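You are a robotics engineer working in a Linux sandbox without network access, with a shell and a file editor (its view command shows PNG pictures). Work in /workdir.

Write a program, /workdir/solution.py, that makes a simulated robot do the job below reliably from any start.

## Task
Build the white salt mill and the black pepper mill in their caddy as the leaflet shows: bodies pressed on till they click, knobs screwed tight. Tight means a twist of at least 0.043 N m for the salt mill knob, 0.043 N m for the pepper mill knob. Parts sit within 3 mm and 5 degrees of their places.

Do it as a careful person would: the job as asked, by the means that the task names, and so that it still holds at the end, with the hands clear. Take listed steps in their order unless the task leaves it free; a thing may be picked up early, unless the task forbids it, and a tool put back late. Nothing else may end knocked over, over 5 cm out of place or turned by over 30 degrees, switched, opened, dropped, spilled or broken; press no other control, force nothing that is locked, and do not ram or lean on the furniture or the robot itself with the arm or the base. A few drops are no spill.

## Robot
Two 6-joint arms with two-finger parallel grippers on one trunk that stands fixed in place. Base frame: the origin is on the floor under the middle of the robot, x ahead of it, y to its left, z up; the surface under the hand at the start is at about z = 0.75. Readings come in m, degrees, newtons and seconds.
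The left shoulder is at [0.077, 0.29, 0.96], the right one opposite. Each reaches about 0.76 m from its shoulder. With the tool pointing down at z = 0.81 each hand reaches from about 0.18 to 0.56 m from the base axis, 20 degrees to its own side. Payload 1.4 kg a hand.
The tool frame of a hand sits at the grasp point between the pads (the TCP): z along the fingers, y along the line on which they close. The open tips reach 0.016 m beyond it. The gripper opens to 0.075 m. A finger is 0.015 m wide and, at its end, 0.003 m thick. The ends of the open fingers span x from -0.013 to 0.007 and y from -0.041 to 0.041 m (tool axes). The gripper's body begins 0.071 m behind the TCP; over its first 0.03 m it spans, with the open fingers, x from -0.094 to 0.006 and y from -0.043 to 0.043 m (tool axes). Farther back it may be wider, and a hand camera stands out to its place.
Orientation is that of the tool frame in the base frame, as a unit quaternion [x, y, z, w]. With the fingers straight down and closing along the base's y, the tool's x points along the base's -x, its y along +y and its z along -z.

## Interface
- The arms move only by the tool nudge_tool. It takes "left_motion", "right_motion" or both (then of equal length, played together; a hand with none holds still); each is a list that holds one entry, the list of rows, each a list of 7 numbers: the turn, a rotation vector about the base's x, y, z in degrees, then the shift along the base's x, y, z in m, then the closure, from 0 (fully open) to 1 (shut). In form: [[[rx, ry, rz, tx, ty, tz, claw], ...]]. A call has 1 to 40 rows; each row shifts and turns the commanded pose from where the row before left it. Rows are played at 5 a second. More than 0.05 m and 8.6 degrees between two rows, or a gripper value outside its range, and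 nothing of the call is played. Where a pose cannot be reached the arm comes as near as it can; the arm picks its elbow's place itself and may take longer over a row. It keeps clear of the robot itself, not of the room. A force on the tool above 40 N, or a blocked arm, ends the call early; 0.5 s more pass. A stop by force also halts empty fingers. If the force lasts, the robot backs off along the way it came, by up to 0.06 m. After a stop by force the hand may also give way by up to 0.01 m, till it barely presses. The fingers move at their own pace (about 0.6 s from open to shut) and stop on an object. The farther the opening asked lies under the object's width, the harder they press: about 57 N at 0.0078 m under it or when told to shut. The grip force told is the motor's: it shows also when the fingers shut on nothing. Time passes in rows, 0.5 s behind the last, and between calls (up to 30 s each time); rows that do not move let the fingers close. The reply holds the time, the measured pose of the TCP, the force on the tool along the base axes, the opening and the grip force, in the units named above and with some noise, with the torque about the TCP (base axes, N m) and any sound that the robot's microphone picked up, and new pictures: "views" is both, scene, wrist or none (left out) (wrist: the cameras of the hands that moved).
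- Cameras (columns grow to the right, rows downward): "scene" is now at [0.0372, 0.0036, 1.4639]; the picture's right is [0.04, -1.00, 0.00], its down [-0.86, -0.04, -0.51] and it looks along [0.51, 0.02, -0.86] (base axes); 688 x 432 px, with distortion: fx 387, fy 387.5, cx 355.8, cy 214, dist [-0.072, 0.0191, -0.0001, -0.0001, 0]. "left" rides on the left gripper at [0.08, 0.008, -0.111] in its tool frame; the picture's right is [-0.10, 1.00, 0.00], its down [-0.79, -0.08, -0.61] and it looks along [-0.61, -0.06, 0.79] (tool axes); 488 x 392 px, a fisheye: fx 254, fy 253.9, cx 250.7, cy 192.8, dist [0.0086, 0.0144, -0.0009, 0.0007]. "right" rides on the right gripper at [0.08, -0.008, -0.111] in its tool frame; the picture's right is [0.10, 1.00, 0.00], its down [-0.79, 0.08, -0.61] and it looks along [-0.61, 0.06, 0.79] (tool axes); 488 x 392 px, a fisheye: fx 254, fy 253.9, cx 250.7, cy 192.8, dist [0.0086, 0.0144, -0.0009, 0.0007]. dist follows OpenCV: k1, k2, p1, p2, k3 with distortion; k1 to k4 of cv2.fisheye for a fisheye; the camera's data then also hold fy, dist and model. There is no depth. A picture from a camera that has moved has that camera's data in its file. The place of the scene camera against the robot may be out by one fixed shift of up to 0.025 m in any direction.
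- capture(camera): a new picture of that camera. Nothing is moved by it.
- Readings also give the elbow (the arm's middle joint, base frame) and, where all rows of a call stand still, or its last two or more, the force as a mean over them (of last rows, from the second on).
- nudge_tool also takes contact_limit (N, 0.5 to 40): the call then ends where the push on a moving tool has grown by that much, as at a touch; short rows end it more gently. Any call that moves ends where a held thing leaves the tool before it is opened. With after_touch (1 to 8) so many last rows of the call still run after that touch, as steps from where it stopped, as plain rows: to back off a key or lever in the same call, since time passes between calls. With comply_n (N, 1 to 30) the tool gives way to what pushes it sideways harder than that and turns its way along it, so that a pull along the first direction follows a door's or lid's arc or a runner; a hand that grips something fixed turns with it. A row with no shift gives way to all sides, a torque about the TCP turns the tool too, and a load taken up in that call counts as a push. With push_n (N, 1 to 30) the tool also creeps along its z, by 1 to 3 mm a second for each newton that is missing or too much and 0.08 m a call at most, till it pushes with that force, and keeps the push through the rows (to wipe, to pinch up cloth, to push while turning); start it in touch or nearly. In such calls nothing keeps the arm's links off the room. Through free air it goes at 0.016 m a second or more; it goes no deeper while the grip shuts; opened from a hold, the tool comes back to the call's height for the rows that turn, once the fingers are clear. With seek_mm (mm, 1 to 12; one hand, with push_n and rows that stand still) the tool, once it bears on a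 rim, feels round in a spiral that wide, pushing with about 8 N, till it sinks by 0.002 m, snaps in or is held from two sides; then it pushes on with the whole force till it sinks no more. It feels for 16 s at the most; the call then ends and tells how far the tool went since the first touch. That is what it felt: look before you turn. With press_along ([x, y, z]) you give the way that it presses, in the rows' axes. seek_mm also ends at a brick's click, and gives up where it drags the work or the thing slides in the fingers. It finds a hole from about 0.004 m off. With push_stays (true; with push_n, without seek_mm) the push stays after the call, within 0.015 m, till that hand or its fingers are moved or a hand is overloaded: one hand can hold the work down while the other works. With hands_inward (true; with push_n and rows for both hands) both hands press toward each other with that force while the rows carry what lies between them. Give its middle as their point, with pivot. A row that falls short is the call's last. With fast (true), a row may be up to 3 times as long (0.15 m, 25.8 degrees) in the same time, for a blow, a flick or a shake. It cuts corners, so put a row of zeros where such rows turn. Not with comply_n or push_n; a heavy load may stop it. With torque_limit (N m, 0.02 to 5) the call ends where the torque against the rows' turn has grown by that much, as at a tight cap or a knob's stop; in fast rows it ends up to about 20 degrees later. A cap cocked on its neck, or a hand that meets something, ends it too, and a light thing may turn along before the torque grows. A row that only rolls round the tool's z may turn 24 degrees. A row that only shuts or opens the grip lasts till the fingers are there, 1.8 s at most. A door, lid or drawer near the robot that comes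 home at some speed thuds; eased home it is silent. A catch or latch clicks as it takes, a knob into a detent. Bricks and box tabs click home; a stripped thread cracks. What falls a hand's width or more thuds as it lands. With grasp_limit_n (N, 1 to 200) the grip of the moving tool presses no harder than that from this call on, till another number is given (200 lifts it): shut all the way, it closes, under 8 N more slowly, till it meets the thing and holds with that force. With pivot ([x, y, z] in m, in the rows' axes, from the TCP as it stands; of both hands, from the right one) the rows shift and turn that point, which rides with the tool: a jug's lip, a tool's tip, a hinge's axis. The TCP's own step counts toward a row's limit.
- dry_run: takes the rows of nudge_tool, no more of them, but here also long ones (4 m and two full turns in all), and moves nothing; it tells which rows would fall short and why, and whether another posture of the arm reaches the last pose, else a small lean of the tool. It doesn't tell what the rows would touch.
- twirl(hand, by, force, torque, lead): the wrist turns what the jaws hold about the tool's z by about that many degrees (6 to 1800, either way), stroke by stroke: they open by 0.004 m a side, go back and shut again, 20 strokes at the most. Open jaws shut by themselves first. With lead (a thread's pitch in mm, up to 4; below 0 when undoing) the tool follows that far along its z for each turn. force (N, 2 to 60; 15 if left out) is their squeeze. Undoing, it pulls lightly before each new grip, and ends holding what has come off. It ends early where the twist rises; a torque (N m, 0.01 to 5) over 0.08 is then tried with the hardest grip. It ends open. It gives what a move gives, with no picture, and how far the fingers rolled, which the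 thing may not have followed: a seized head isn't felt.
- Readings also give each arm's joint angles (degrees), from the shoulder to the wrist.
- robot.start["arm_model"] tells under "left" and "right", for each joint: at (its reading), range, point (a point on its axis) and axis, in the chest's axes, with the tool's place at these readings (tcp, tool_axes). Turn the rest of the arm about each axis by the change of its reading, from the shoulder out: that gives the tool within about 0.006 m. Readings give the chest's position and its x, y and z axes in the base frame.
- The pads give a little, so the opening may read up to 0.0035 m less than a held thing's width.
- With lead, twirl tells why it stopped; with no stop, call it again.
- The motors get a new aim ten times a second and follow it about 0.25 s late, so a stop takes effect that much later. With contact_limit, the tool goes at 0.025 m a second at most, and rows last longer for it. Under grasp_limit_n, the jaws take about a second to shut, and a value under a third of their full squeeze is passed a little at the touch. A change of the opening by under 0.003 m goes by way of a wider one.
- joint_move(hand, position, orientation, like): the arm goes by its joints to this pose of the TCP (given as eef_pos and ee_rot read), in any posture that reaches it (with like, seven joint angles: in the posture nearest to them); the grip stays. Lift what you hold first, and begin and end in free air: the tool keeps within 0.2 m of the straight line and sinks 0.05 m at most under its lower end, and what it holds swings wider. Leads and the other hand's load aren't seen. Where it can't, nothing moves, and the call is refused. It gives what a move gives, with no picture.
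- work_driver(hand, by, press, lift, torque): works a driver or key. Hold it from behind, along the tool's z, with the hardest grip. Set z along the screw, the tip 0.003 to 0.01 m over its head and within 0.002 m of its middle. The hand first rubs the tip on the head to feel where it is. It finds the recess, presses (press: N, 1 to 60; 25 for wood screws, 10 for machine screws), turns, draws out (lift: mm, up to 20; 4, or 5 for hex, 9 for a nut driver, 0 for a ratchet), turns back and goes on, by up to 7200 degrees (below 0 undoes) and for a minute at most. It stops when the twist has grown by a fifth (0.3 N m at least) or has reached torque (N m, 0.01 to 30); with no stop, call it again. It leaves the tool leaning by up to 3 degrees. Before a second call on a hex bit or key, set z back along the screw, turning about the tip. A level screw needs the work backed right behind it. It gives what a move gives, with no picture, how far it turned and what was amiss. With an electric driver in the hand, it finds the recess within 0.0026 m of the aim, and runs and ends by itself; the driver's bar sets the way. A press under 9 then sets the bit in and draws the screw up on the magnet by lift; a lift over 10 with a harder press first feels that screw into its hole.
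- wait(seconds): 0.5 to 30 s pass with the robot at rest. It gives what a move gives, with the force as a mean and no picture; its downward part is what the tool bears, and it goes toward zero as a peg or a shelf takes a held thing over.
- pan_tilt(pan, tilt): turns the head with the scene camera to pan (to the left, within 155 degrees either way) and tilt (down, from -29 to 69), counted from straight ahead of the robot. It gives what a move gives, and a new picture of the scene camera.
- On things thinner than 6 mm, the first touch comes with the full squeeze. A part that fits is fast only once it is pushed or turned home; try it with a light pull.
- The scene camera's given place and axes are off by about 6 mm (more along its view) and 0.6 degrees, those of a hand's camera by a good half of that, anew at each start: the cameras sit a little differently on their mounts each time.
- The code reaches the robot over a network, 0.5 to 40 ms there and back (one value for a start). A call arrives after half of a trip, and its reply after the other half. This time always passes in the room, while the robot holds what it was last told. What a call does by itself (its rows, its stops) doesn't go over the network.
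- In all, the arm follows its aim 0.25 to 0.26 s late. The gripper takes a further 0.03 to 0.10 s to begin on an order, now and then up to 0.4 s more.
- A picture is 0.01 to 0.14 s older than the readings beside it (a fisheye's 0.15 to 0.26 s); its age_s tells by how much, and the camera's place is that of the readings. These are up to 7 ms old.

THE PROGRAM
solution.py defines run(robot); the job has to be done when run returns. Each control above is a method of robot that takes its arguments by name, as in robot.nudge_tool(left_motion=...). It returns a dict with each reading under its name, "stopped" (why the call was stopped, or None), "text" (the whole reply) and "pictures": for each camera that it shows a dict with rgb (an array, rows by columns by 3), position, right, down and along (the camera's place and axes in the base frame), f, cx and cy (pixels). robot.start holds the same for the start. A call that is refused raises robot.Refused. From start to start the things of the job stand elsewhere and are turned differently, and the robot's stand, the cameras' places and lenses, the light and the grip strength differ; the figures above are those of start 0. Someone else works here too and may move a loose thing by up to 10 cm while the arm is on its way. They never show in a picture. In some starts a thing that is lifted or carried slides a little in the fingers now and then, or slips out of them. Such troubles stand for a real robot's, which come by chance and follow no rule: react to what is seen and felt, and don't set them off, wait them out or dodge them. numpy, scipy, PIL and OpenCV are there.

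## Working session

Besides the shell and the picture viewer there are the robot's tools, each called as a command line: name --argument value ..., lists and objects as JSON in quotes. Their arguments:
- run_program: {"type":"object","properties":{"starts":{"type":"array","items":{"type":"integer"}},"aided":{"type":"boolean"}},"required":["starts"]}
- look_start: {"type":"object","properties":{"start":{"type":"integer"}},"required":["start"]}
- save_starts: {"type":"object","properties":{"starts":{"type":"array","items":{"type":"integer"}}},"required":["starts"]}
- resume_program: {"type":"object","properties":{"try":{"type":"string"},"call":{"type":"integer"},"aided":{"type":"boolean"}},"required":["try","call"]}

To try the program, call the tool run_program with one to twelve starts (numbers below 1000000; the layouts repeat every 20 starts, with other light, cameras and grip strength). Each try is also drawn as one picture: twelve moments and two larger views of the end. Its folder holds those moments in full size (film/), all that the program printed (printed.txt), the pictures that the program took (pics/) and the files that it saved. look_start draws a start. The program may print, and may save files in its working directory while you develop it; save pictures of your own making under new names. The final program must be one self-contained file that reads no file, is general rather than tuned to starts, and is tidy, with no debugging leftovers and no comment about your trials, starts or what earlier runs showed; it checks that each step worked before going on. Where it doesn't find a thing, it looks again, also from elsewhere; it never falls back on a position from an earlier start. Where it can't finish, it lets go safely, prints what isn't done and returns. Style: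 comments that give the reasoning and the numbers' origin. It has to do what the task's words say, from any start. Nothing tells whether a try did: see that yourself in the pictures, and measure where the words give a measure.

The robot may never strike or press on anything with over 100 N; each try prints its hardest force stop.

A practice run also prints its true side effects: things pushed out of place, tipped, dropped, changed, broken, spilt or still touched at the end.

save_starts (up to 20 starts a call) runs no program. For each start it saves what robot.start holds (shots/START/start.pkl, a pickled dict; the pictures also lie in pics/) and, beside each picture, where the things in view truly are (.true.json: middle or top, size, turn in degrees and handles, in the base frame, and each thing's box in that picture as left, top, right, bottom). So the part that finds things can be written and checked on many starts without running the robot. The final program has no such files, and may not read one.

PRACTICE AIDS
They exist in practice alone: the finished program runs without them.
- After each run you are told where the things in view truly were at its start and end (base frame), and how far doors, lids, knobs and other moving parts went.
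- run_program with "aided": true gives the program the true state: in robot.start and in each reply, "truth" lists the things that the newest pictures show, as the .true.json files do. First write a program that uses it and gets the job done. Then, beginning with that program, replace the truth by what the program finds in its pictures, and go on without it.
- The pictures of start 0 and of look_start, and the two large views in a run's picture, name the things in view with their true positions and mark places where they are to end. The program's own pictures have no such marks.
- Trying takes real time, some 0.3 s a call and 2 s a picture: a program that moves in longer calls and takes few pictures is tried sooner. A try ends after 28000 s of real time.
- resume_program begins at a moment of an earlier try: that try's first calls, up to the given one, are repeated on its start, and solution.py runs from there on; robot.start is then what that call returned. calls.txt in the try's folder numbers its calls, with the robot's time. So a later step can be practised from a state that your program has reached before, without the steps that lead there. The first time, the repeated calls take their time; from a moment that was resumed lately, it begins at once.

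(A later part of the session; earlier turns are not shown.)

```bash
cd /workdir; ls; ls src dev tmp runs; wc -l src/* dev/*; cat build.sh; cat src/p1_kin.py src/p2_shapes.py
```

```text
build.sh
cam.py
dev
kin.py
mkblob.py
mont.py
pics
runs
shots
show.py
solution.py
src
start0
tmp
zoom.py
dev:
ba.py
base0.py
exp1.py
exp10.py
exp11.py
exp2.py
exp3.py
exp4.py
exp5.py
exp6.py
exp7.py
exp8.py
exp9.py
expbase.py
jobs.py
lib.py
mock.py
replay3.py
vis0.py

runs:
002_start3
003_start12
003_start3
003_start4
004_start4
005_start4
006_start4
007_start4
008_start0
009_start4
010_start4
011_start4
011_start7
012_start4
013_start4
014_start0
014_start4
015_start4
016_start4
017_start4
018_start4

src:
p1_kin.py
p2_shapes.py
p3_view.py
p4_arm.py
p5_world.py
p6_plan.py
p7_hands.py
p9_job.py

tmp:
a.png
a2.py
an1.py
an5.py
an5b.py
an5c.py
an6.py
b.png
ba_body.png
ba_caddy.png
ba_foot.png
ba_head.png
ba_holder.png
ba_knob.png
ba_ring.png
ba_shaft.png
ba_spring.png
blob.py
cal1.pkl
cal1.py
cal2.py
cal3.py
err0.py
f2.py
f3.py
feas.py
fing.py
fit_12_left.png
fit_12_right.png
fit_3_left.png
fit_3_right.png
fit_4_left.png
fit_4_right.png
fric.py
g.py
grip_left.png
grip_right.png
lay.png
layouts.py
m0.png
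m1.png
m2.png
m3.png
near.py
o1.txt
o2.txt
pf.py
photo.py
photo.txt
reach.py
t1.py
wells.py
   121 src/p1_kin.py
   166 src/p2_shapes.py
   304 src/p3_view.py
   194 src/p4_arm.py
    77 src/p5_world.py
   183 src/p6_plan.py
   107 src/p7_hands.py
   259 src/p9_job.py
    75 dev/ba.py
    62 dev/base0.py
    37 dev/exp1.py
    25 dev/exp10.py
    25 dev/exp11.py
    27 dev/exp2.py
    26 dev/exp3.py
    30 dev/exp4.py
    35 dev/exp5.py
    38 dev/exp6.py
    50 dev/exp7.py
    16 dev/exp8.py
    22 dev/exp9.py
    89 dev/expbase.py
    50 dev/jobs.py
    25 dev/lib.py
    41 dev/mock.py
    27 dev/replay3.py
   133 dev/vis0.py
  2244 total
#!/bin/bash
# usage: build.sh extra files...
cat src/p[0-9]*.py "$@" > solution.py
from collections import namedtuple
from functools import lru_cache
from itertools import product

import cv2
import numpy as np
from scipy.interpolate import PchipInterpolator
from scipy.spatial.transform import Rotation

MM, DEG = 0.001, np.pi / 180
UP = np.array([0.0, 0.0, 1.0])
TABLE = 0.75
SIDE = {"left": 1.0, "right": -1.0}


# ---------------------------------------------------------------- geometry

def unit(v):
    return v / np.maximum(np.linalg.norm(v, axis=-1, keepdims=True), 1e-12)


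def skew(v):
    return np.array([[0, -v[2], v[1]], [v[2], 0, -v[0]], [-v[1], v[0], 0]])


def turn(vector):
    """Rotation matrix of a rotation vector."""
    return cv2.Rodrigues(np.array(vector, float))[0]


def turn_vector(R):
    return Rotation.from_matrix(R).as_rotvec()


def turn_onto(a, b):
    """The least rotation that lays the unit vector a on b."""
    axis = np.cross(a, b)
    return turn(unit(axis) * np.arctan2(np.linalg.norm(axis), a @ b))


def rx(a):
    return turn([a, 0, 0])


def ry(a):
    return turn([0, a, 0])


def rz(a):
    return turn([0, 0, a])


def wrap(angle, period=2 * np.pi):
    return (angle + period / 2) % period - period / 2


# ---------------------------------------------------------------- the arm's chain

# Link lengths and joint ranges are those of robot.start["arm_model"]. Joint vectors here hold
# the six moving joints: swing, shoulder, elbow, wrist pitch, wrist yaw and roll.
UPPER_ARM, FOREARM, WRIST, HAND, CRANK = 0.264, (0.245, 0.06), 0.074, 0.1663, 0.044
LOWEST = np.array([-148, -88, -88, -178, -88, -118]) * DEG
HIGHEST = np.array([148, 118, 85, -2, 88, 118]) * DEG
DOWN = np.diag([-1.0, 1.0, -1.0])


def shoulder(side):
    return np.array([0.06, 0.3 * side, 0.96])


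def attitude(heading, lean):
    """Tool axes with the fingers down, their tips swung toward the heading by lean."""
    return rz(heading) @ ry(-lean) @ DOWN


def forward(side, q):
    """TCP, tool axes, and a point on and the direction of each joint's axis."""
    swing = rz(q[0])
    upper, fore, wrist = (swing @ ry(a) for a in np.cumsum(q[1:4]))
    hand = wrist @ rx(q[4])
    links = [shoulder(side), swing[:, 0] * 0.02, upper[:, 2] * UPPER_ARM,
             fore @ [FOREARM[0], 0, FOREARM[1]], -wrist[:, 2] * WRIST, np.zeros(3)]
    points = np.cumsum(links, axis=0)
    axes = np.array([UP, swing[:, 1], swing[:, 1], swing[:, 1], wrist[:, 0], hand[:, 2]])
    R = hand @ rz(q[5]) @ DOWN
    return points[5] + R @ [CRANK, 0, HAND], R, points, axes


def inverse(side, p, R):
    """Joint angles (elbow up) for a pose, or for arrays of poses; NaN beyond reach."""
    w = p - CRANK * R[..., 0] - HAND * R[..., 2] - shoulder(side)
    swing = np.arctan2(w[..., 1], w[..., 0])
    c, s = np.cos(swing)[..., None], np.sin(swing)[..., None]
    M = R @ DOWN
    ahead, across = c * M[..., 0, :] + s * M[..., 1, :], c * M[..., 1, :] - s * M[..., 0, :]
    pitch = np.arctan2(ahead[..., 2], M[..., 2, 2])
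    u = np.hypot(w[..., 0], w[..., 1]) - 0.02 + WRIST * np.sin(pitch)
    v = w[..., 2] + WRIST * np.cos(pitch)
    fore = np.hypot(*FOREARM)
    c = (u * u + v * v - UPPER_ARM ** 2 - fore ** 2) / (2 * UPPER_ARM * fore)
    bend = np.arccos(np.where(np.abs(c) < 1, c, np.nan))
    lift = np.arctan2(u, v) - np.arctan2(fore * np.sin(bend), UPPER_ARM + fore * c)
    elbow = bend - np.arctan2(*FOREARM)
    return np.stack([swing, lift, elbow, pitch - lift - elbow, -np.arcsin(np.clip(across[..., 2], -1, 1)),
                     np.arctan2(across[..., 0], across[..., 1])], axis=-1)


def leeway(q):
    """How far the joints are from their stops; a nearly straight elbow counts as a stop."""
    room = np.minimum(q - np.maximum(LOWEST, [-9, -9, -64 * DEG, -9, -9, -9]), HIGHEST - q).min(axis=-1)
    return np.nan_to_num(room, nan=-1.0)


def weight_torques(p, R, points, axes):
    """Torque of gravity on each joint (N m), with rough link masses: only its trend matters."""
    middles = np.array([*((points[1:4] + points[2:5]) / 2), points[4] + R @ [0, 0, 0.03],
                        points[4] + R @ [0.01, 0, 0.08]])
    pull = -9.81 * np.array([1.4, 1.0, 0.45, 0.35, 0.7])[:, None] * UP
    moments = np.einsum("jkx,jx->jk", np.cross(middles - points[:, None], pull), axes)
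    return np.triu(moments, -1).sum(axis=1)


# ---------------------------------------------------------------- shapes

ANGLES = np.linspace(0, 2 * np.pi, 128, endpoint=False)
OUTWARD = np.c_[np.cos(ANGLES), np.sin(ANGLES), 0 * ANGLES]
ROUND = np.cross(UP, OUTWARD)


def circle(radius, z, centre=(0, 0), hole=False):
    """Rows of edge points: place, direction along the edge, direction out of the material."""
    return np.c_[OUTWARD * radius + [*centre, z], ROUND, -OUTWARD if hole else OUTWARD]


def line(a, b, out):
    n = max(2, int(np.linalg.norm(b - a) / MM))
    return np.c_[a + (b - a) * ((np.arange(n) + 0.5) / n)[:, None], np.tile(np.r_[unit(b - a), out], (n, 1))]


class Turned:
    """A turned part, from (radius, height) points in mm: smooth walls, sharp rims and its bore."""

    def __init__(self, walls, rims=(), holes=(), bore=((0, 0),)):
        self.walls = []
        for wall in walls:
            wall = np.array(wall) * MM
            along = np.r_[0, np.cumsum(np.linalg.norm(np.diff(wall, axis=0), axis=1))]
            curve = PchipInterpolator(along, wall)
            s = np.linspace(0, along[-1], max(3, int(along[-1] / (0.7 * MM))))
            self.walls.append(np.c_[curve(s), unit(curve(s, 1))[:, ::-1] * [1, -1]])
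        self.profile, self.bore = np.vstack(self.walls)[:, :2], np.array(bore) * MM
        self.radius, self.height = self.profile.max(axis=0)
        self.rims = [circle(r * MM, z * MM) for r, z in rims] + [circle(r * MM, z * MM, hole=True) for r, z in holes]

    def radius_at(self, z):
        return np.interp(z, self.profile[:, 1], self.profile[:, 0])

    def inside(self, X, skin=0.2 * MM):
        r, z = np.hypot(X[..., 0], X[..., 1]), X[..., 2]
        bore = np.interp(z, self.bore[:, 1], self.bore[:, 0])
        return (z > skin) & (z < self.height - skin) & (r < self.radius_at(z) - skin) & (r > bore + skin)

    def cloud(self):
        """Points on the surface, for keeping it clear of other things."""
        z = np.linspace(0, self.height, int(self.height / 0.012) + 2)
        return (OUTWARD[::10, None] * self.radius_at(z)[:, None] + UP * z[:, None]).reshape(-1, 3)

    def edges(self, eye):
        """The rims, and the points where the line of sight from eye grazes a wall."""
        rows = list(self.rims)
        far, bearing = np.hypot(eye[0], eye[1]) + 1e-9, np.arctan2(eye[1], eye[0])
        for wall in self.walls:
            graze = wall[:, 0] - wall[:, 3] * (eye[2] - wall[:, 1]) / np.maximum(wall[:, 2], 1e-3)
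            seen = np.abs(graze) < far
            spread = np.arccos(graze[seen] / far)
            gap = far * np.cos(ANGLES - bearing)[:, None] - graze
            j, i = np.nonzero(gap[:, :-1] * gap[:, 1:] < 0)
            share = (gap[j, i] / (gap[j, i] - gap[j, i + 1]))[:, None]
            w = np.vstack([wall[seen], wall[seen], wall[i] * (1 - share) + wall[i + 1] * share])
            a = np.r_[bearing + spread, bearing - spread, ANGLES[j]]
            out = np.c_[np.cos(a), np.sin(a), 0 * a]
            X, normal = out * w[:, :1] + UP * w[:, 1:2], out * w[:, 2:3] + UP * w[:, 3:4]
            rows.append(np.c_[X, unit(np.cross(normal, eye - X)), normal])
        return np.vstack(rows)


class Slab:
    """A block with round wells, in mm."""

    def __init__(self, size, wells=(), well_radius=0, well_depth=0):
        self.half, self.height = np.array(size[:2]) * MM / 2, size[2] * MM
        self.radius = np.hypot(*self.half)
        self.wells = np.reshape(wells, (-1, 2)) * MM
        self.well_radius, self.floor = well_radius * MM, self.height - well_depth * MM
        corners = [np.r_[self.half * k, 0] for k in ((1, 1), (-1, 1), (-1, -1), (1, -1))]
        top, rows = UP * self.height, []
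        for a, b in zip(corners, corners[1:] + corners[:1]):
            rows += [line(a, b, unit(a + b)), line(a + top, b + top, unit(a + b)), line(a, a + top, unit(a))]
        self.rows = np.vstack(rows + [circle(self.well_radius, self.height, w, hole=True) for w in self.wells])

    def inside(self, X, skin=0.2 * MM):
        solid = (np.abs(X[..., :2]) < self.half - skin).all(-1) & (X[..., 2] > skin) & (X[..., 2] < self.height - skin)
        for well in self.wells:
            solid &= (np.linalg.norm(X[..., :2] - well, axis=-1) > self.well_radius + skin) | (X[..., 2] < self.floor)
        return solid

    def edges(self, eye):
        return self.rows


SHAPES = {
    "foot": Turned([[(26, 1), (26, 12)], [(18.6, 12), (18.7, 17), (18, 19)]],
                   [(26, 1), (26, 12), (18, 19), (8, 14)], [(14.8, 19), (4.5, 14)], [(0, 13.3), (14.8, 13.4)]),
    "ring": Turned([[(13.9, 0), (13.9, 4)], [(18.5, 4), (18.5, 14)]],
                   [(13.9, 0), (18.5, 4), (18.5, 14)], [(11.5, 14)], [(11.5, 0)]),
    "knob": Turned([[(9.4, 0), (9.8, 4), (9.8, 10), (9.1, 14), (8.2, 15.6)], [(8.2, 15.6), (1, 17)]],
                   [(9.4, 0), (8.2, 15.6)]),
    "spring": Turned([[(6.2, 0), (6.2, 16)]], [(6.2, 0.2), (6.2, 15.8)]),
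    "head": Turned([[(13.6, 0), (13.6, 6)], [(23.3, 6), (23.8, 9), (24, 15), (22.8, 22), (20.4, 27.4)],
                    [(20.4, 27.4), (14, 31.5), (8, 34)]], [(13.6, 0), (23.3, 6), (20.4, 27.4)]),
    "body": Turned([[(26, 0), (26, 10), (25, 18), (22.5, 27), (20.7, 36), (20, 50), (20.8, 63), (22.8, 76), (23, 88)]],
                   [(26, 0), (23, 88)], [(14.5, 88)], [(14.5, 0)]),
    "shaft": Turned([[(3.4, 0), (3.4, 10)], [(11, 10.3), (6.5, 24)], [(2.8, 24), (2.8, 122)], [(2.3, 122), (2.3, 134)]],
                    [(11, 10.3), (6.5, 24), (2.3, 134)]),
    "caddy": Slab((168, 83.6, 16), [(-43, 4), (43, 4)], 27.7, 5.6),
    "holder": Slab((110, 48, 11.3)),
}

# For each part, in the leaflet's order, in mm: the height of its lower end over the foot's when
# it is home, and when it is first lined up (all from the ring on pass the shaft's tip); the
# height of the fingertips on it; and its width there. Then the grip's force in N.
Part = namedtuple("Part", "seat high grip width force")
PARTS = {kind: Part(*np.array(sizes[:4]) * MM, sizes[4]) for kind, sizes in {
    "foot": (0, 35, 4, 52, 30), "shaft": (4.6, 45, 58, 5, 60), "ring": (15.5, 152, 4.5, 37, 30),
    "spring": (28.6, 154, 4, 12.5, 15), "body": (12, 152, 66, 46, 50), "head": (94.3, 158, 7.5, 48, 40),
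    "knob": (128.5, 158, 3.5, 19.5, 25)}.items()}
TIP = PARTS["shaft"].seat + SHAPES["shaft"].height

# A finger's outline as its own camera sees it, from the back edge round the tip to the outer
# edge: tool x, distance outward from the pad, tool z, in mm.
FINGER = np.array([(-32.3, 0, -21.6), (-6.5, 0, 14.1), (5.5, 0, 14.7), (6.8, 2.2, 13.6), (7.5, 6.6, -14.3),
                   (9.6, 20.6, -53.8)]) * MM
FINGER_ROOT = np.array([(-60, 0, -62), (10, 0, -66), (10, 23, -64), (10, 23, -72), (-60, 23, -72)]) * MM


def finger_points(outline, opening, side):
    return (outline + [0, opening / 2, 0]) * [1, side, 1]


class Fingers:
    """The edges of both fingers in the tool frame."""

    def __init__(self, opening):
        rows = []
        for side in (-1, 1):
            corners = finger_points(FINGER, opening, side)
            rows += [line(a, b, unit(a + b - 2 * corners.mean(axis=0))) for a, b in zip(corners, corners[1:])]
        self.rows = np.vstack(rows)

    def edges(self, eye):
        return self.rows


def box(x0, x1, y0, y1, z0, z1, gap):
    """Points about gap apart on the faces of a box given in mm."""
    X = np.stack(np.meshgrid(*(np.linspace(a, b, int((b - a) / gap) + 2)
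                               for a, b in ((x0, x1), (y0, y1), (z0, z1)))), axis=-1).reshape(-1, 3)
    return X[((X == X.min(axis=0)) | (X == X.max(axis=0))).any(axis=1)] * MM


def hand_pieces(opening):
    """The hand as convex sets of points in the tool frame: fingers, body, motor and camera."""
    slices = [box(np.interp(-z, (-15, 74), (-7, -70)), 8, 0, np.interp(-z, (-15, 14, 54, 74), (3, 7, 21, 23)), z, z, 11)
              for z in (15, 9, 2, -6, -14, -24, -34, -44, -54, -64, -74)]
    fingers = [finger_points(np.vstack(pair), opening, side) for pair in zip(slices, slices[1:]) for side in (-1, 1)]
    return fingers + [box(-94, 8, -43, 43, -101, -71, 13), box(-74, -14, -30, 30, -205, -110, 22),
                      box(66, 96, -22, 22, -135, -102, 16), box(10, 66, -8, 8, -150, -120, 20)]


@lru_cache(64)
def hand_cloud(opening):
    return np.unique(np.vstack(hand_pieces(opening)), axis=0)


def placed(cloud, p, R):
    """A cloud at one pose or at each of an array of poses."""
    return cloud @ np.swapaxes(R, -1, -2) + p[..., None, :]
```

```bash
cd /workdir; cat src/p3_view.py src/p5_world.py
```

```text
# ---------------------------------------------------------------- what is believed

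class Belief:
    """A Kalman filter's state: small corrections to every uncertain quantity, and their covariance."""

    def __init__(self):
        self.x, self.P = np.zeros(0), np.zeros((0, 0))

    def add(self, spread):
        n = len(spread)
        self.x, self.P = np.pad(self.x, (0, n)), np.pad(self.P, (0, n))
        block = slice(len(self.x) - n, len(self.x))
        self.forget(block, spread)
        return block

    def forget(self, block, spread):
        self.x[block] = self.P[block, :] = self.P[:, block] = 0
        self.loosen(block, spread)

    def loosen(self, block, spread):
        self.P[block, block] += np.diag(np.square(spread))

    def fade(self, block, kept, spread):
        self.x[block] *= kept
        self.P[block, :] *= kept
        self.P[:, block] *= kept
        self.loosen(block, spread * np.sqrt(1 - kept ** 2))


def spread(shift, tilt):
    """Standard deviations of a pose, from mm and degrees (one number or three of each)."""
    return np.r_[np.ones(3) * shift * MM, np.ones(3) * tilt * DEG]


class Frame:
    """An uncertain pose that rides on a parent frame, or on the room where that is None."""

    def __init__(self, belief, parent=None, p=np.zeros(3), R=np.eye(3), doubt=np.zeros(6)):
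        self.belief, self.block = belief, belief.add(doubt)
        self.parent, self.p, self.R = parent, np.array(p, float), R

    def attach(self, parent, p, R, doubt):
        self.parent, self.p, self.R = parent, np.array(p, float), R
        self.belief.forget(self.block, doubt)

    def local(self):
        x = self.belief.x[self.block]
        return self.p + x[:3], turn(x[3:]) @ self.R

    def pose(self):
        p, R = self.local()
        if self.parent is None:
            return p, R
        origin, axes = self.parent.pose()
        return origin + axes @ p, axes @ R

    def twists(self):
        """The frame's shift and turn about the room's origin for a unit of each state."""
        if self.parent is None:
            G, axes = np.zeros((6, len(self.belief.x))), np.eye(3)
        else:
            G, axes = self.parent.twists(), self.parent.pose()[1]
        G[:, self.block] = np.block([[axes, skew(self.pose()[0]) @ axes], [0 * axes, axes]])
        return G


class Thing(Frame):
    def __init__(self, belief, kind, mill=None):
        super().__init__(belief)
        self.kind, self.mill, self.shape = kind, mill, SHAPES.get(kind)
        self.name = f"{mill} {kind}" if mill else kind
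        self.known = self.home = False

    def attach(self, parent, p, R, doubt):
        super().attach(parent, p, R, doubt)
        self.known = True


# ---------------------------------------------------------------- pictures

class View:
    """A picture with its lens; the camera's pose is a Frame, so it follows the belief."""

    def __init__(self, picture, camera):
        self.camera, self.fisheye = camera, picture["model"] == "fisheye"
        self.K = np.array([[picture["f"], 0, picture["cx"]], [0, picture["fy"], picture["cy"]], [0, 0, 1.0]])
        self.dist = np.array(picture["dist"], float)
        self.rgb = picture["rgb"]
        self.image = cv2.GaussianBlur(self.rgb.astype(np.float32), (0, 0), 0.6)
        self.height, self.width = self.rgb.shape[:2]
        self.free = np.pad(np.ones((self.height - 8, self.width - 8), np.uint8), 4)
        if self.fisheye:
            v, u = np.ogrid[:self.height, :self.width]
            self.free[np.hypot(u - self.K[0, 2], v - self.K[1, 2]) > 1.06 * self.K[0, 0]] = 0
        self.responses = {}
        self.refresh()

    def refresh(self):
        self.p, self.R = self.camera.pose()

    def project(self, X):
        c, k = (np.reshape(X, (-1, 3)) - self.p) @ self.R, self.dist
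        if self.fisheye:
            r = np.hypot(c[:, 0], c[:, 1]) + 1e-12
            angle = np.arctan2(r, c[:, 2])
            scale = angle * np.polyval([*k[::-1], 1], np.minimum(angle, 1.4) ** 2) / r
            x, y = c[:, 0] * scale, c[:, 1] * scale
        else:
            x, y = c[:, :2].T / np.maximum(c[:, 2], 0.01)
            r2 = np.minimum(x * x + y * y, 2.5)
            scale = np.polyval([k[4], k[1], k[0], 1], r2)
            x, y = (x * scale + 2 * k[2] * x * y + k[3] * (r2 + 2 * x * x),
                    y * scale + 2 * k[3] * x * y + k[2] * (r2 + 2 * y * y))
        return np.c_[self.K[0, 0] * x + self.K[0, 2], self.K[1, 1] * y + self.K[1, 2]]

    def rays(self, uv):
        undistort = cv2.fisheye.undistortPoints if self.fisheye else cv2.undistortPoints
        xy = undistort(np.array(uv, float).reshape(-1, 1, 2), self.K, self.dist).reshape(-1, 2)
        return unit(np.c_[xy, np.ones(len(xy))] @ self.R.T)

    def on_plane(self, uv, z):
        d = self.rays(uv)
        return self.p + d * ((z - self.p[2]) / np.minimum(d[:, 2], -1e-3))[:, None]

    def flow(self, X):
        """Pixels moved for a unit twist of the points: an array points x 2 x 6."""
        uv = self.project(X)
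        g = np.stack([self.project(X + step) - uv for step in np.eye(3) * 1e-5], axis=2) * 1e5
        return np.concatenate([g, np.cross(X[:, None], g)], axis=2)

    def at(self, image, uv):
        u = np.clip(uv[..., 0] + 0.5, 0, self.width - 1).astype(int)
        return image[np.clip(uv[..., 1] + 0.5, 0, self.height - 1).astype(int), u]

    def sample(self, uv):
        uv = uv.astype(np.float32)
        return cv2.remap(self.image, uv[..., 0], uv[..., 1], cv2.INTER_CUBIC, borderMode=cv2.BORDER_REPLICATE)

    def cover(self, X, margin):
        """Mark the outline of the points X, and margin pixels round it, as not to be used."""
        hull = cv2.convexHull(np.clip(self.project(X), -4000, 4000).round().astype(np.int32))
        cv2.fillConvexPoly(self.free, hull, 0)
        cv2.polylines(self.free, [hull], True, 0, 2 * margin + 1)

    def response(self, slack):
        """For eight directions, how clearly an edge runs that way within slack pixels."""
        if slack not in self.responses:
            gx, gy = (cv2.Sobel(self.image, -1, k, 1 - k, scale=1 / 8) for k in (1, 0))
            xx, xy, yy = ((a * b).sum(axis=2) for a, b in ((gx, gx), (gx, gy), (gy, gy)))
            disc = cv2.getStructuringElement(cv2.MORPH_ELLIPSE, (2 * slack + 1,) * 2)
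            maps, faint = [], 3 + 0.045 * self.image.mean(axis=2)
            for a in np.arange(8) * np.pi / 8:
                c, s = float(np.cos(a)), float(np.sin(a))
                share = (xx * c * c + 2 * xy * c * s + yy * s * s) / (xx + yy + faint ** 2)
                maps.append(cv2.GaussianBlur(cv2.dilate(share * share * self.free, disc), (0, 0), 0.3 + slack / 2))
            self.responses[slack] = np.stack(maps)
        return self.responses[slack]

    def edge_score(self, uv, normals, slack):
        """The response at outline points; points that can't be seen get a middling value."""
        u = np.clip(uv[..., 0] + 0.5, 0, self.width - 1).astype(np.int32)
        v = np.clip(uv[..., 1] + 0.5, 0, self.height - 1).astype(np.int32)
        way = np.round(np.arctan2(normals[:, 1], normals[:, 0]) * 8 / np.pi).astype(int) % 8
        return np.where(self.free[v, u], self.response(slack)[way, v, u], 0.2)

    def steps(self, uv, normals, reach):
        """Offset along the normals to the most likely colour step, and that step's strength."""
        s = np.arange(-np.ceil(2 * reach) - 3, np.ceil(2 * reach) + 4) / 2
        colours = self.sample(uv[:, None] + s[:, None] * normals[:, None])
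        slope = np.linalg.norm(colours[:, 2:] - colours[:, :-2], axis=2)
        s, middle = s[2:-2], slope[:, 1:-1]
        peak = (middle >= slope[:, :-2]) & (middle > slope[:, 2:])
        merit = peak * np.sqrt(middle) * np.exp(-0.5 * (s / (0.8 * reach)) ** 2)
        i, j = np.arange(len(uv)), merit.argmax(axis=1)
        a, b, c = slope[i, j], slope[i, j + 1], slope[i, j + 2]
        strength = b * peak[i, j] / (4 + 0.08 * colours[i, j + 2].mean(axis=1))
        return s[j] + 0.25 * np.clip((a - c) / np.minimum(a - 2 * b + c, -1e-6), -1, 1), strength


def hidden(X, eye, solids):
    """Which points lie behind one of the solids, given as (shape, place, axes)."""
    out = np.zeros(len(X), bool)
    far = np.linalg.norm(eye - X, axis=1)
    way = (eye - X) / far[:, None]
    for shape, p, R in solids:
        x, e = (X - p) @ R, way @ R
        a = e[:, 0] ** 2 + e[:, 1] ** 2 + 1e-12
        b = (x[:, 0] * e[:, 0] + x[:, 1] * e[:, 1]) / a
        half = np.sqrt(np.maximum(b * b - (x[:, 0] ** 2 + x[:, 1] ** 2 - shape.radius ** 2) / a, 0))
        ends = np.sort(np.c_[-x[:, 2], shape.height - x[:, 2]] / (e[:, 2:] + 1e-9), axis=1)
        first = np.maximum(np.maximum(-b - half, ends[:, 0]), 0.5 * MM)
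        last = np.minimum(np.minimum(half - b, ends[:, 1]), far)
        k = np.nonzero((last > first) & ~out)[0]
        if len(k):
            s = first[k, None] + (last - first)[k, None] * np.linspace(0, 1, 28) ** 1.5
            out[k] = shape.inside(x[k, None] + s[..., None] * e[k, None]).any(axis=1)
    return out


def outline(view, shape, p, R, solids, gap=2.0):
    """The visible edge points of a shape, about gap pixels apart: in its own frame, and their
    outward normals in the picture."""
    rows = shape.edges((view.p - p) @ R)
    X = rows[:, :3] @ R.T + p
    uv = view.project(X)
    k = np.nonzero(view.at(view.free, uv))[0]
    cell = np.floor(uv[k] / gap).astype(int)
    k = k[np.unique(cell[:, 0] * 4096 + cell[:, 1], return_index=True)[1]]
    if len(k):
        k = k[~hidden(X[k], view.p, solids)]
    along, out = (view.project(X[k] + rows[k, i:i + 3] @ R.T * 1e-5) - uv[k] for i in (3, 6))
    normals = unit(along[:, ::-1] * [-1, 1])
    return rows[k, :3], normals * np.where((normals * out).sum(axis=1) < 0, -1, 1)[:, None]


class Trace:
    """One thing's outline in one picture, and what it tells about their relative pose."""

    # What the edges can't tell, in pixels: a shift common to all of them, and a swelling by
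    # blur and shadow.
    SCATTER, COMMON = 0.6, np.array([0.15, 0.15, 0.3])

    def __init__(self, view, thing, solids):
        self.view, self.thing = view, thing
        self.points, self.normals = outline(view, thing.shape, *thing.pose(), solids)
        self.support = 0.0

    def linearise(self):
        p, R = self.thing.pose()
        X = self.points @ R.T + p
        self.uv, self.flow = self.view.project(X), self.view.flow(X)
        self.G = self.thing.twists() - self.view.camera.twists()
        self.J = np.einsum("ni,nij->nj", self.normals, self.flow)

    def doubt(self):
        """How many pixels the outline may lie from where it is expected."""
        C = self.G @ self.thing.belief.P @ self.G.T
        return np.sqrt(np.einsum("nij,jk,nik->n", self.flow, C, self.flow).mean())

    def measure(self, reach):
        self.reach = reach
        self.offsets, strength = self.view.steps(self.uv, self.normals, reach)
        self.clear = np.minimum(strength, 1) ** 2
        self.swell = 0.0

    def equations(self, change):
        """Rows A, y with A @ (change of the state) = y up to unit noise; stray edges count less."""
        miss = self.offsets - self.J @ (self.G @ change) - self.swell
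        self.support = np.mean(np.sqrt(self.clear) * np.exp(-0.5 * (miss / 0.7) ** 2))
        scatter = self.SCATTER * max(1.0, self.reach / 2)
        weight = np.sqrt(self.clear / (1 + (miss / (0.3 * self.reach)) ** 2) ** 1.5) / scatter
        rows = np.c_[self.normals, np.ones(len(miss)), self.J, self.offsets] * weight[:, None]
        prior = np.pad(np.diag(1 / self.COMMON), ((0, 7), (0, 7)))
        T = np.linalg.qr(np.vstack([rows, prior]), mode="r")
        self.swell = np.linalg.solve(T[:3, :3], T[:3, 9] - T[:3, 3:9] @ (self.G @ change))[2]
        return T[3:9, 3:9] @ self.G, T[3:9, 9]


def search(belief, view, traces, rng, count=2500):
    """Move the state to where the outlines lie best on the picture's edges, by trying many
    draws from its uncertainty and then, ever more finely, round the best of them."""
    G = np.vstack([t.G for t in traces])
    values, vectors = np.linalg.eigh(G @ belief.P @ G.T)
    kept = values > 1e-12
    to_state = belief.P @ G.T @ vectors[:, kept] / np.sqrt(values[kept])
    thin = max(1, sum(len(t.uv) for t in traces) // 250)
    uv, normals = (np.vstack([getattr(t, name)[::thin] for t in traces]) for name in ("uv", "normals"))
    moves = np.vstack([t.flow[::thin].reshape(-1, 6) @ t.G @ to_state for t in traces])
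    _, sizes, modes = np.linalg.svd(moves / np.sqrt(len(uv)), full_matrices=False)
    modes, sizes = modes[sizes > 0.5], sizes[sizes > 0.5]
    moves = (moves @ modes.T).T.astype(np.float32)
    best, stride = np.zeros((1, len(sizes))), np.full(len(sizes), 1.3)
    for slack in (5, 3, 2, 1):
        if slack > 1 and sizes.max(initial=0) < 1.5 * slack:
            continue
        draws = best[rng.integers(len(best), size=count)] + stride * rng.standard_normal((count, len(sizes)))
        draws = np.vstack([best, draws])
        places = uv.astype(np.float32) + (draws.astype(np.float32) @ moves).reshape(len(draws), -1, 2)
        merit = view.edge_score(places, normals, slack).mean(axis=1) - 0.002 * (draws ** 2).sum(axis=1)
        best, stride = draws[np.argsort(-merit)[:12]], np.minimum(0.6 * slack / sizes, 0.5)
        count = 700
    belief.x += to_state @ modes.T @ best[0]
    view.refresh()


def settle(belief, view, traces, prior, reaches):
    """Gauss-Newton steps of the state toward the edges, from the prior state; returns the
    covariance that would follow."""
    for reach in reaches:
        for trace in traces:
            trace.linearise()
            trace.measure(reach)
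        change = np.zeros_like(prior)
        for _ in range(4):
            A, y = (np.concatenate(part) for part in zip(*(t.equations(change) for t in traces)))
            AP = A @ belief.P
            gain = np.linalg.solve(AP @ A.T + np.eye(len(y)), AP).T
            change = prior - belief.x + gain @ (y + A @ (belief.x - prior))
        belief.x += change
        view.refresh()
    P = belief.P - gain @ AP
    return (P + P.T) / 2


# ---------------------------------------------------------------- the robot and what it knows

class World:
    """The robot's calls, and the belief about arms, cameras and things that follows from them."""

    def __init__(self, robot):
        self.robot, self.reply, self.heard = robot, robot.start, ""
        self.rng = np.random.default_rng(0)
        self.belief = Belief()
        self.arms = {name: Arm(self.belief, name, robot.start) for name in SIDE}
        self.things, self.clutter = [], np.zeros(Room.CELLS, np.float32)

    def call(self, tool, **arguments):
        self.reply = reply = getattr(self.robot, tool)(**arguments)
        for arm in self.arms.values():
            arm.read(reply)
        self.heard += " ".join(line for line in reply["text"].split("\n") if line.startswith("heard"))
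        return reply

    def play(self, arm, rows, **options):
        """Play rows; true if all of them were played."""
        for first in range(0, len(rows), 40):
            extra = options if first + 40 >= len(rows) else {k: v for k, v in options.items() if k != "views"}
            reply = self.call("nudge_tool", **{arm.name + "_motion": [rows[first:first + 40]]}, **extra)
            if reply["stopped"] or "out of reach" in reply["text"]:
                arm.aim = arm.read_pose
                return False
        return True

    def solids(self):
        return [(t.shape, *t.pose()) for t in self.things if t.known]

    def take_in(self, view, things, solids):
        """Fit the things' outlines to a picture and learn from those that fit; returns how well
        each thing in view fits, from 0 to 1."""
        def traced():
            traces = [Trace(view, t, solids()) for t in things]
            traces = [t for t in traces if len(t.points) >= 10]
            for trace in traces:
                trace.linearise()
            return traces

        prior, traces = self.belief.x.copy(), traced()
        if traces and max(t.doubt() for t in traces) > 2:
            search(self.belief, view, traces, self.rng)
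            traces = traced()
        if not traces:
            return {}
        settle(self.belief, view, traces, prior, (4, 2.5))
        traces = traced()
        if not traces:
            return {}
        P = settle(self.belief, view, traces, prior, (2, 1.5))
        good = [t for t in traces if t.support > 0.3]
        if not good:
            self.belief.x = prior
        else:
            self.belief.P = P if len(good) == len(traces) else settle(self.belief, view, good, prior, (1.5,))
        view.refresh()
        return {t.thing: t.support for t in traces}

    def other(self, arm):
        return next(a for a in self.arms.values() if a is not arm)

    def see(self, arm):
        """Learn from the hand's picture in the last reply."""
        self.view = view = View(self.reply["pictures"][arm.name], arm.camera)
        if arm.opening > 0.06 and not arm.held:
            arm.fingers.shape = Fingers(arm.opening)
            self.take_in(view, [arm.fingers], list)
            view.responses.clear()
        arm.mask(view)
        if not self.other(arm).resting:
            for X in self.other(arm).pieces():
                view.cover(X, 1)
        return self.take_in(view, [t for t in self.things if t.known], self.solids)
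```

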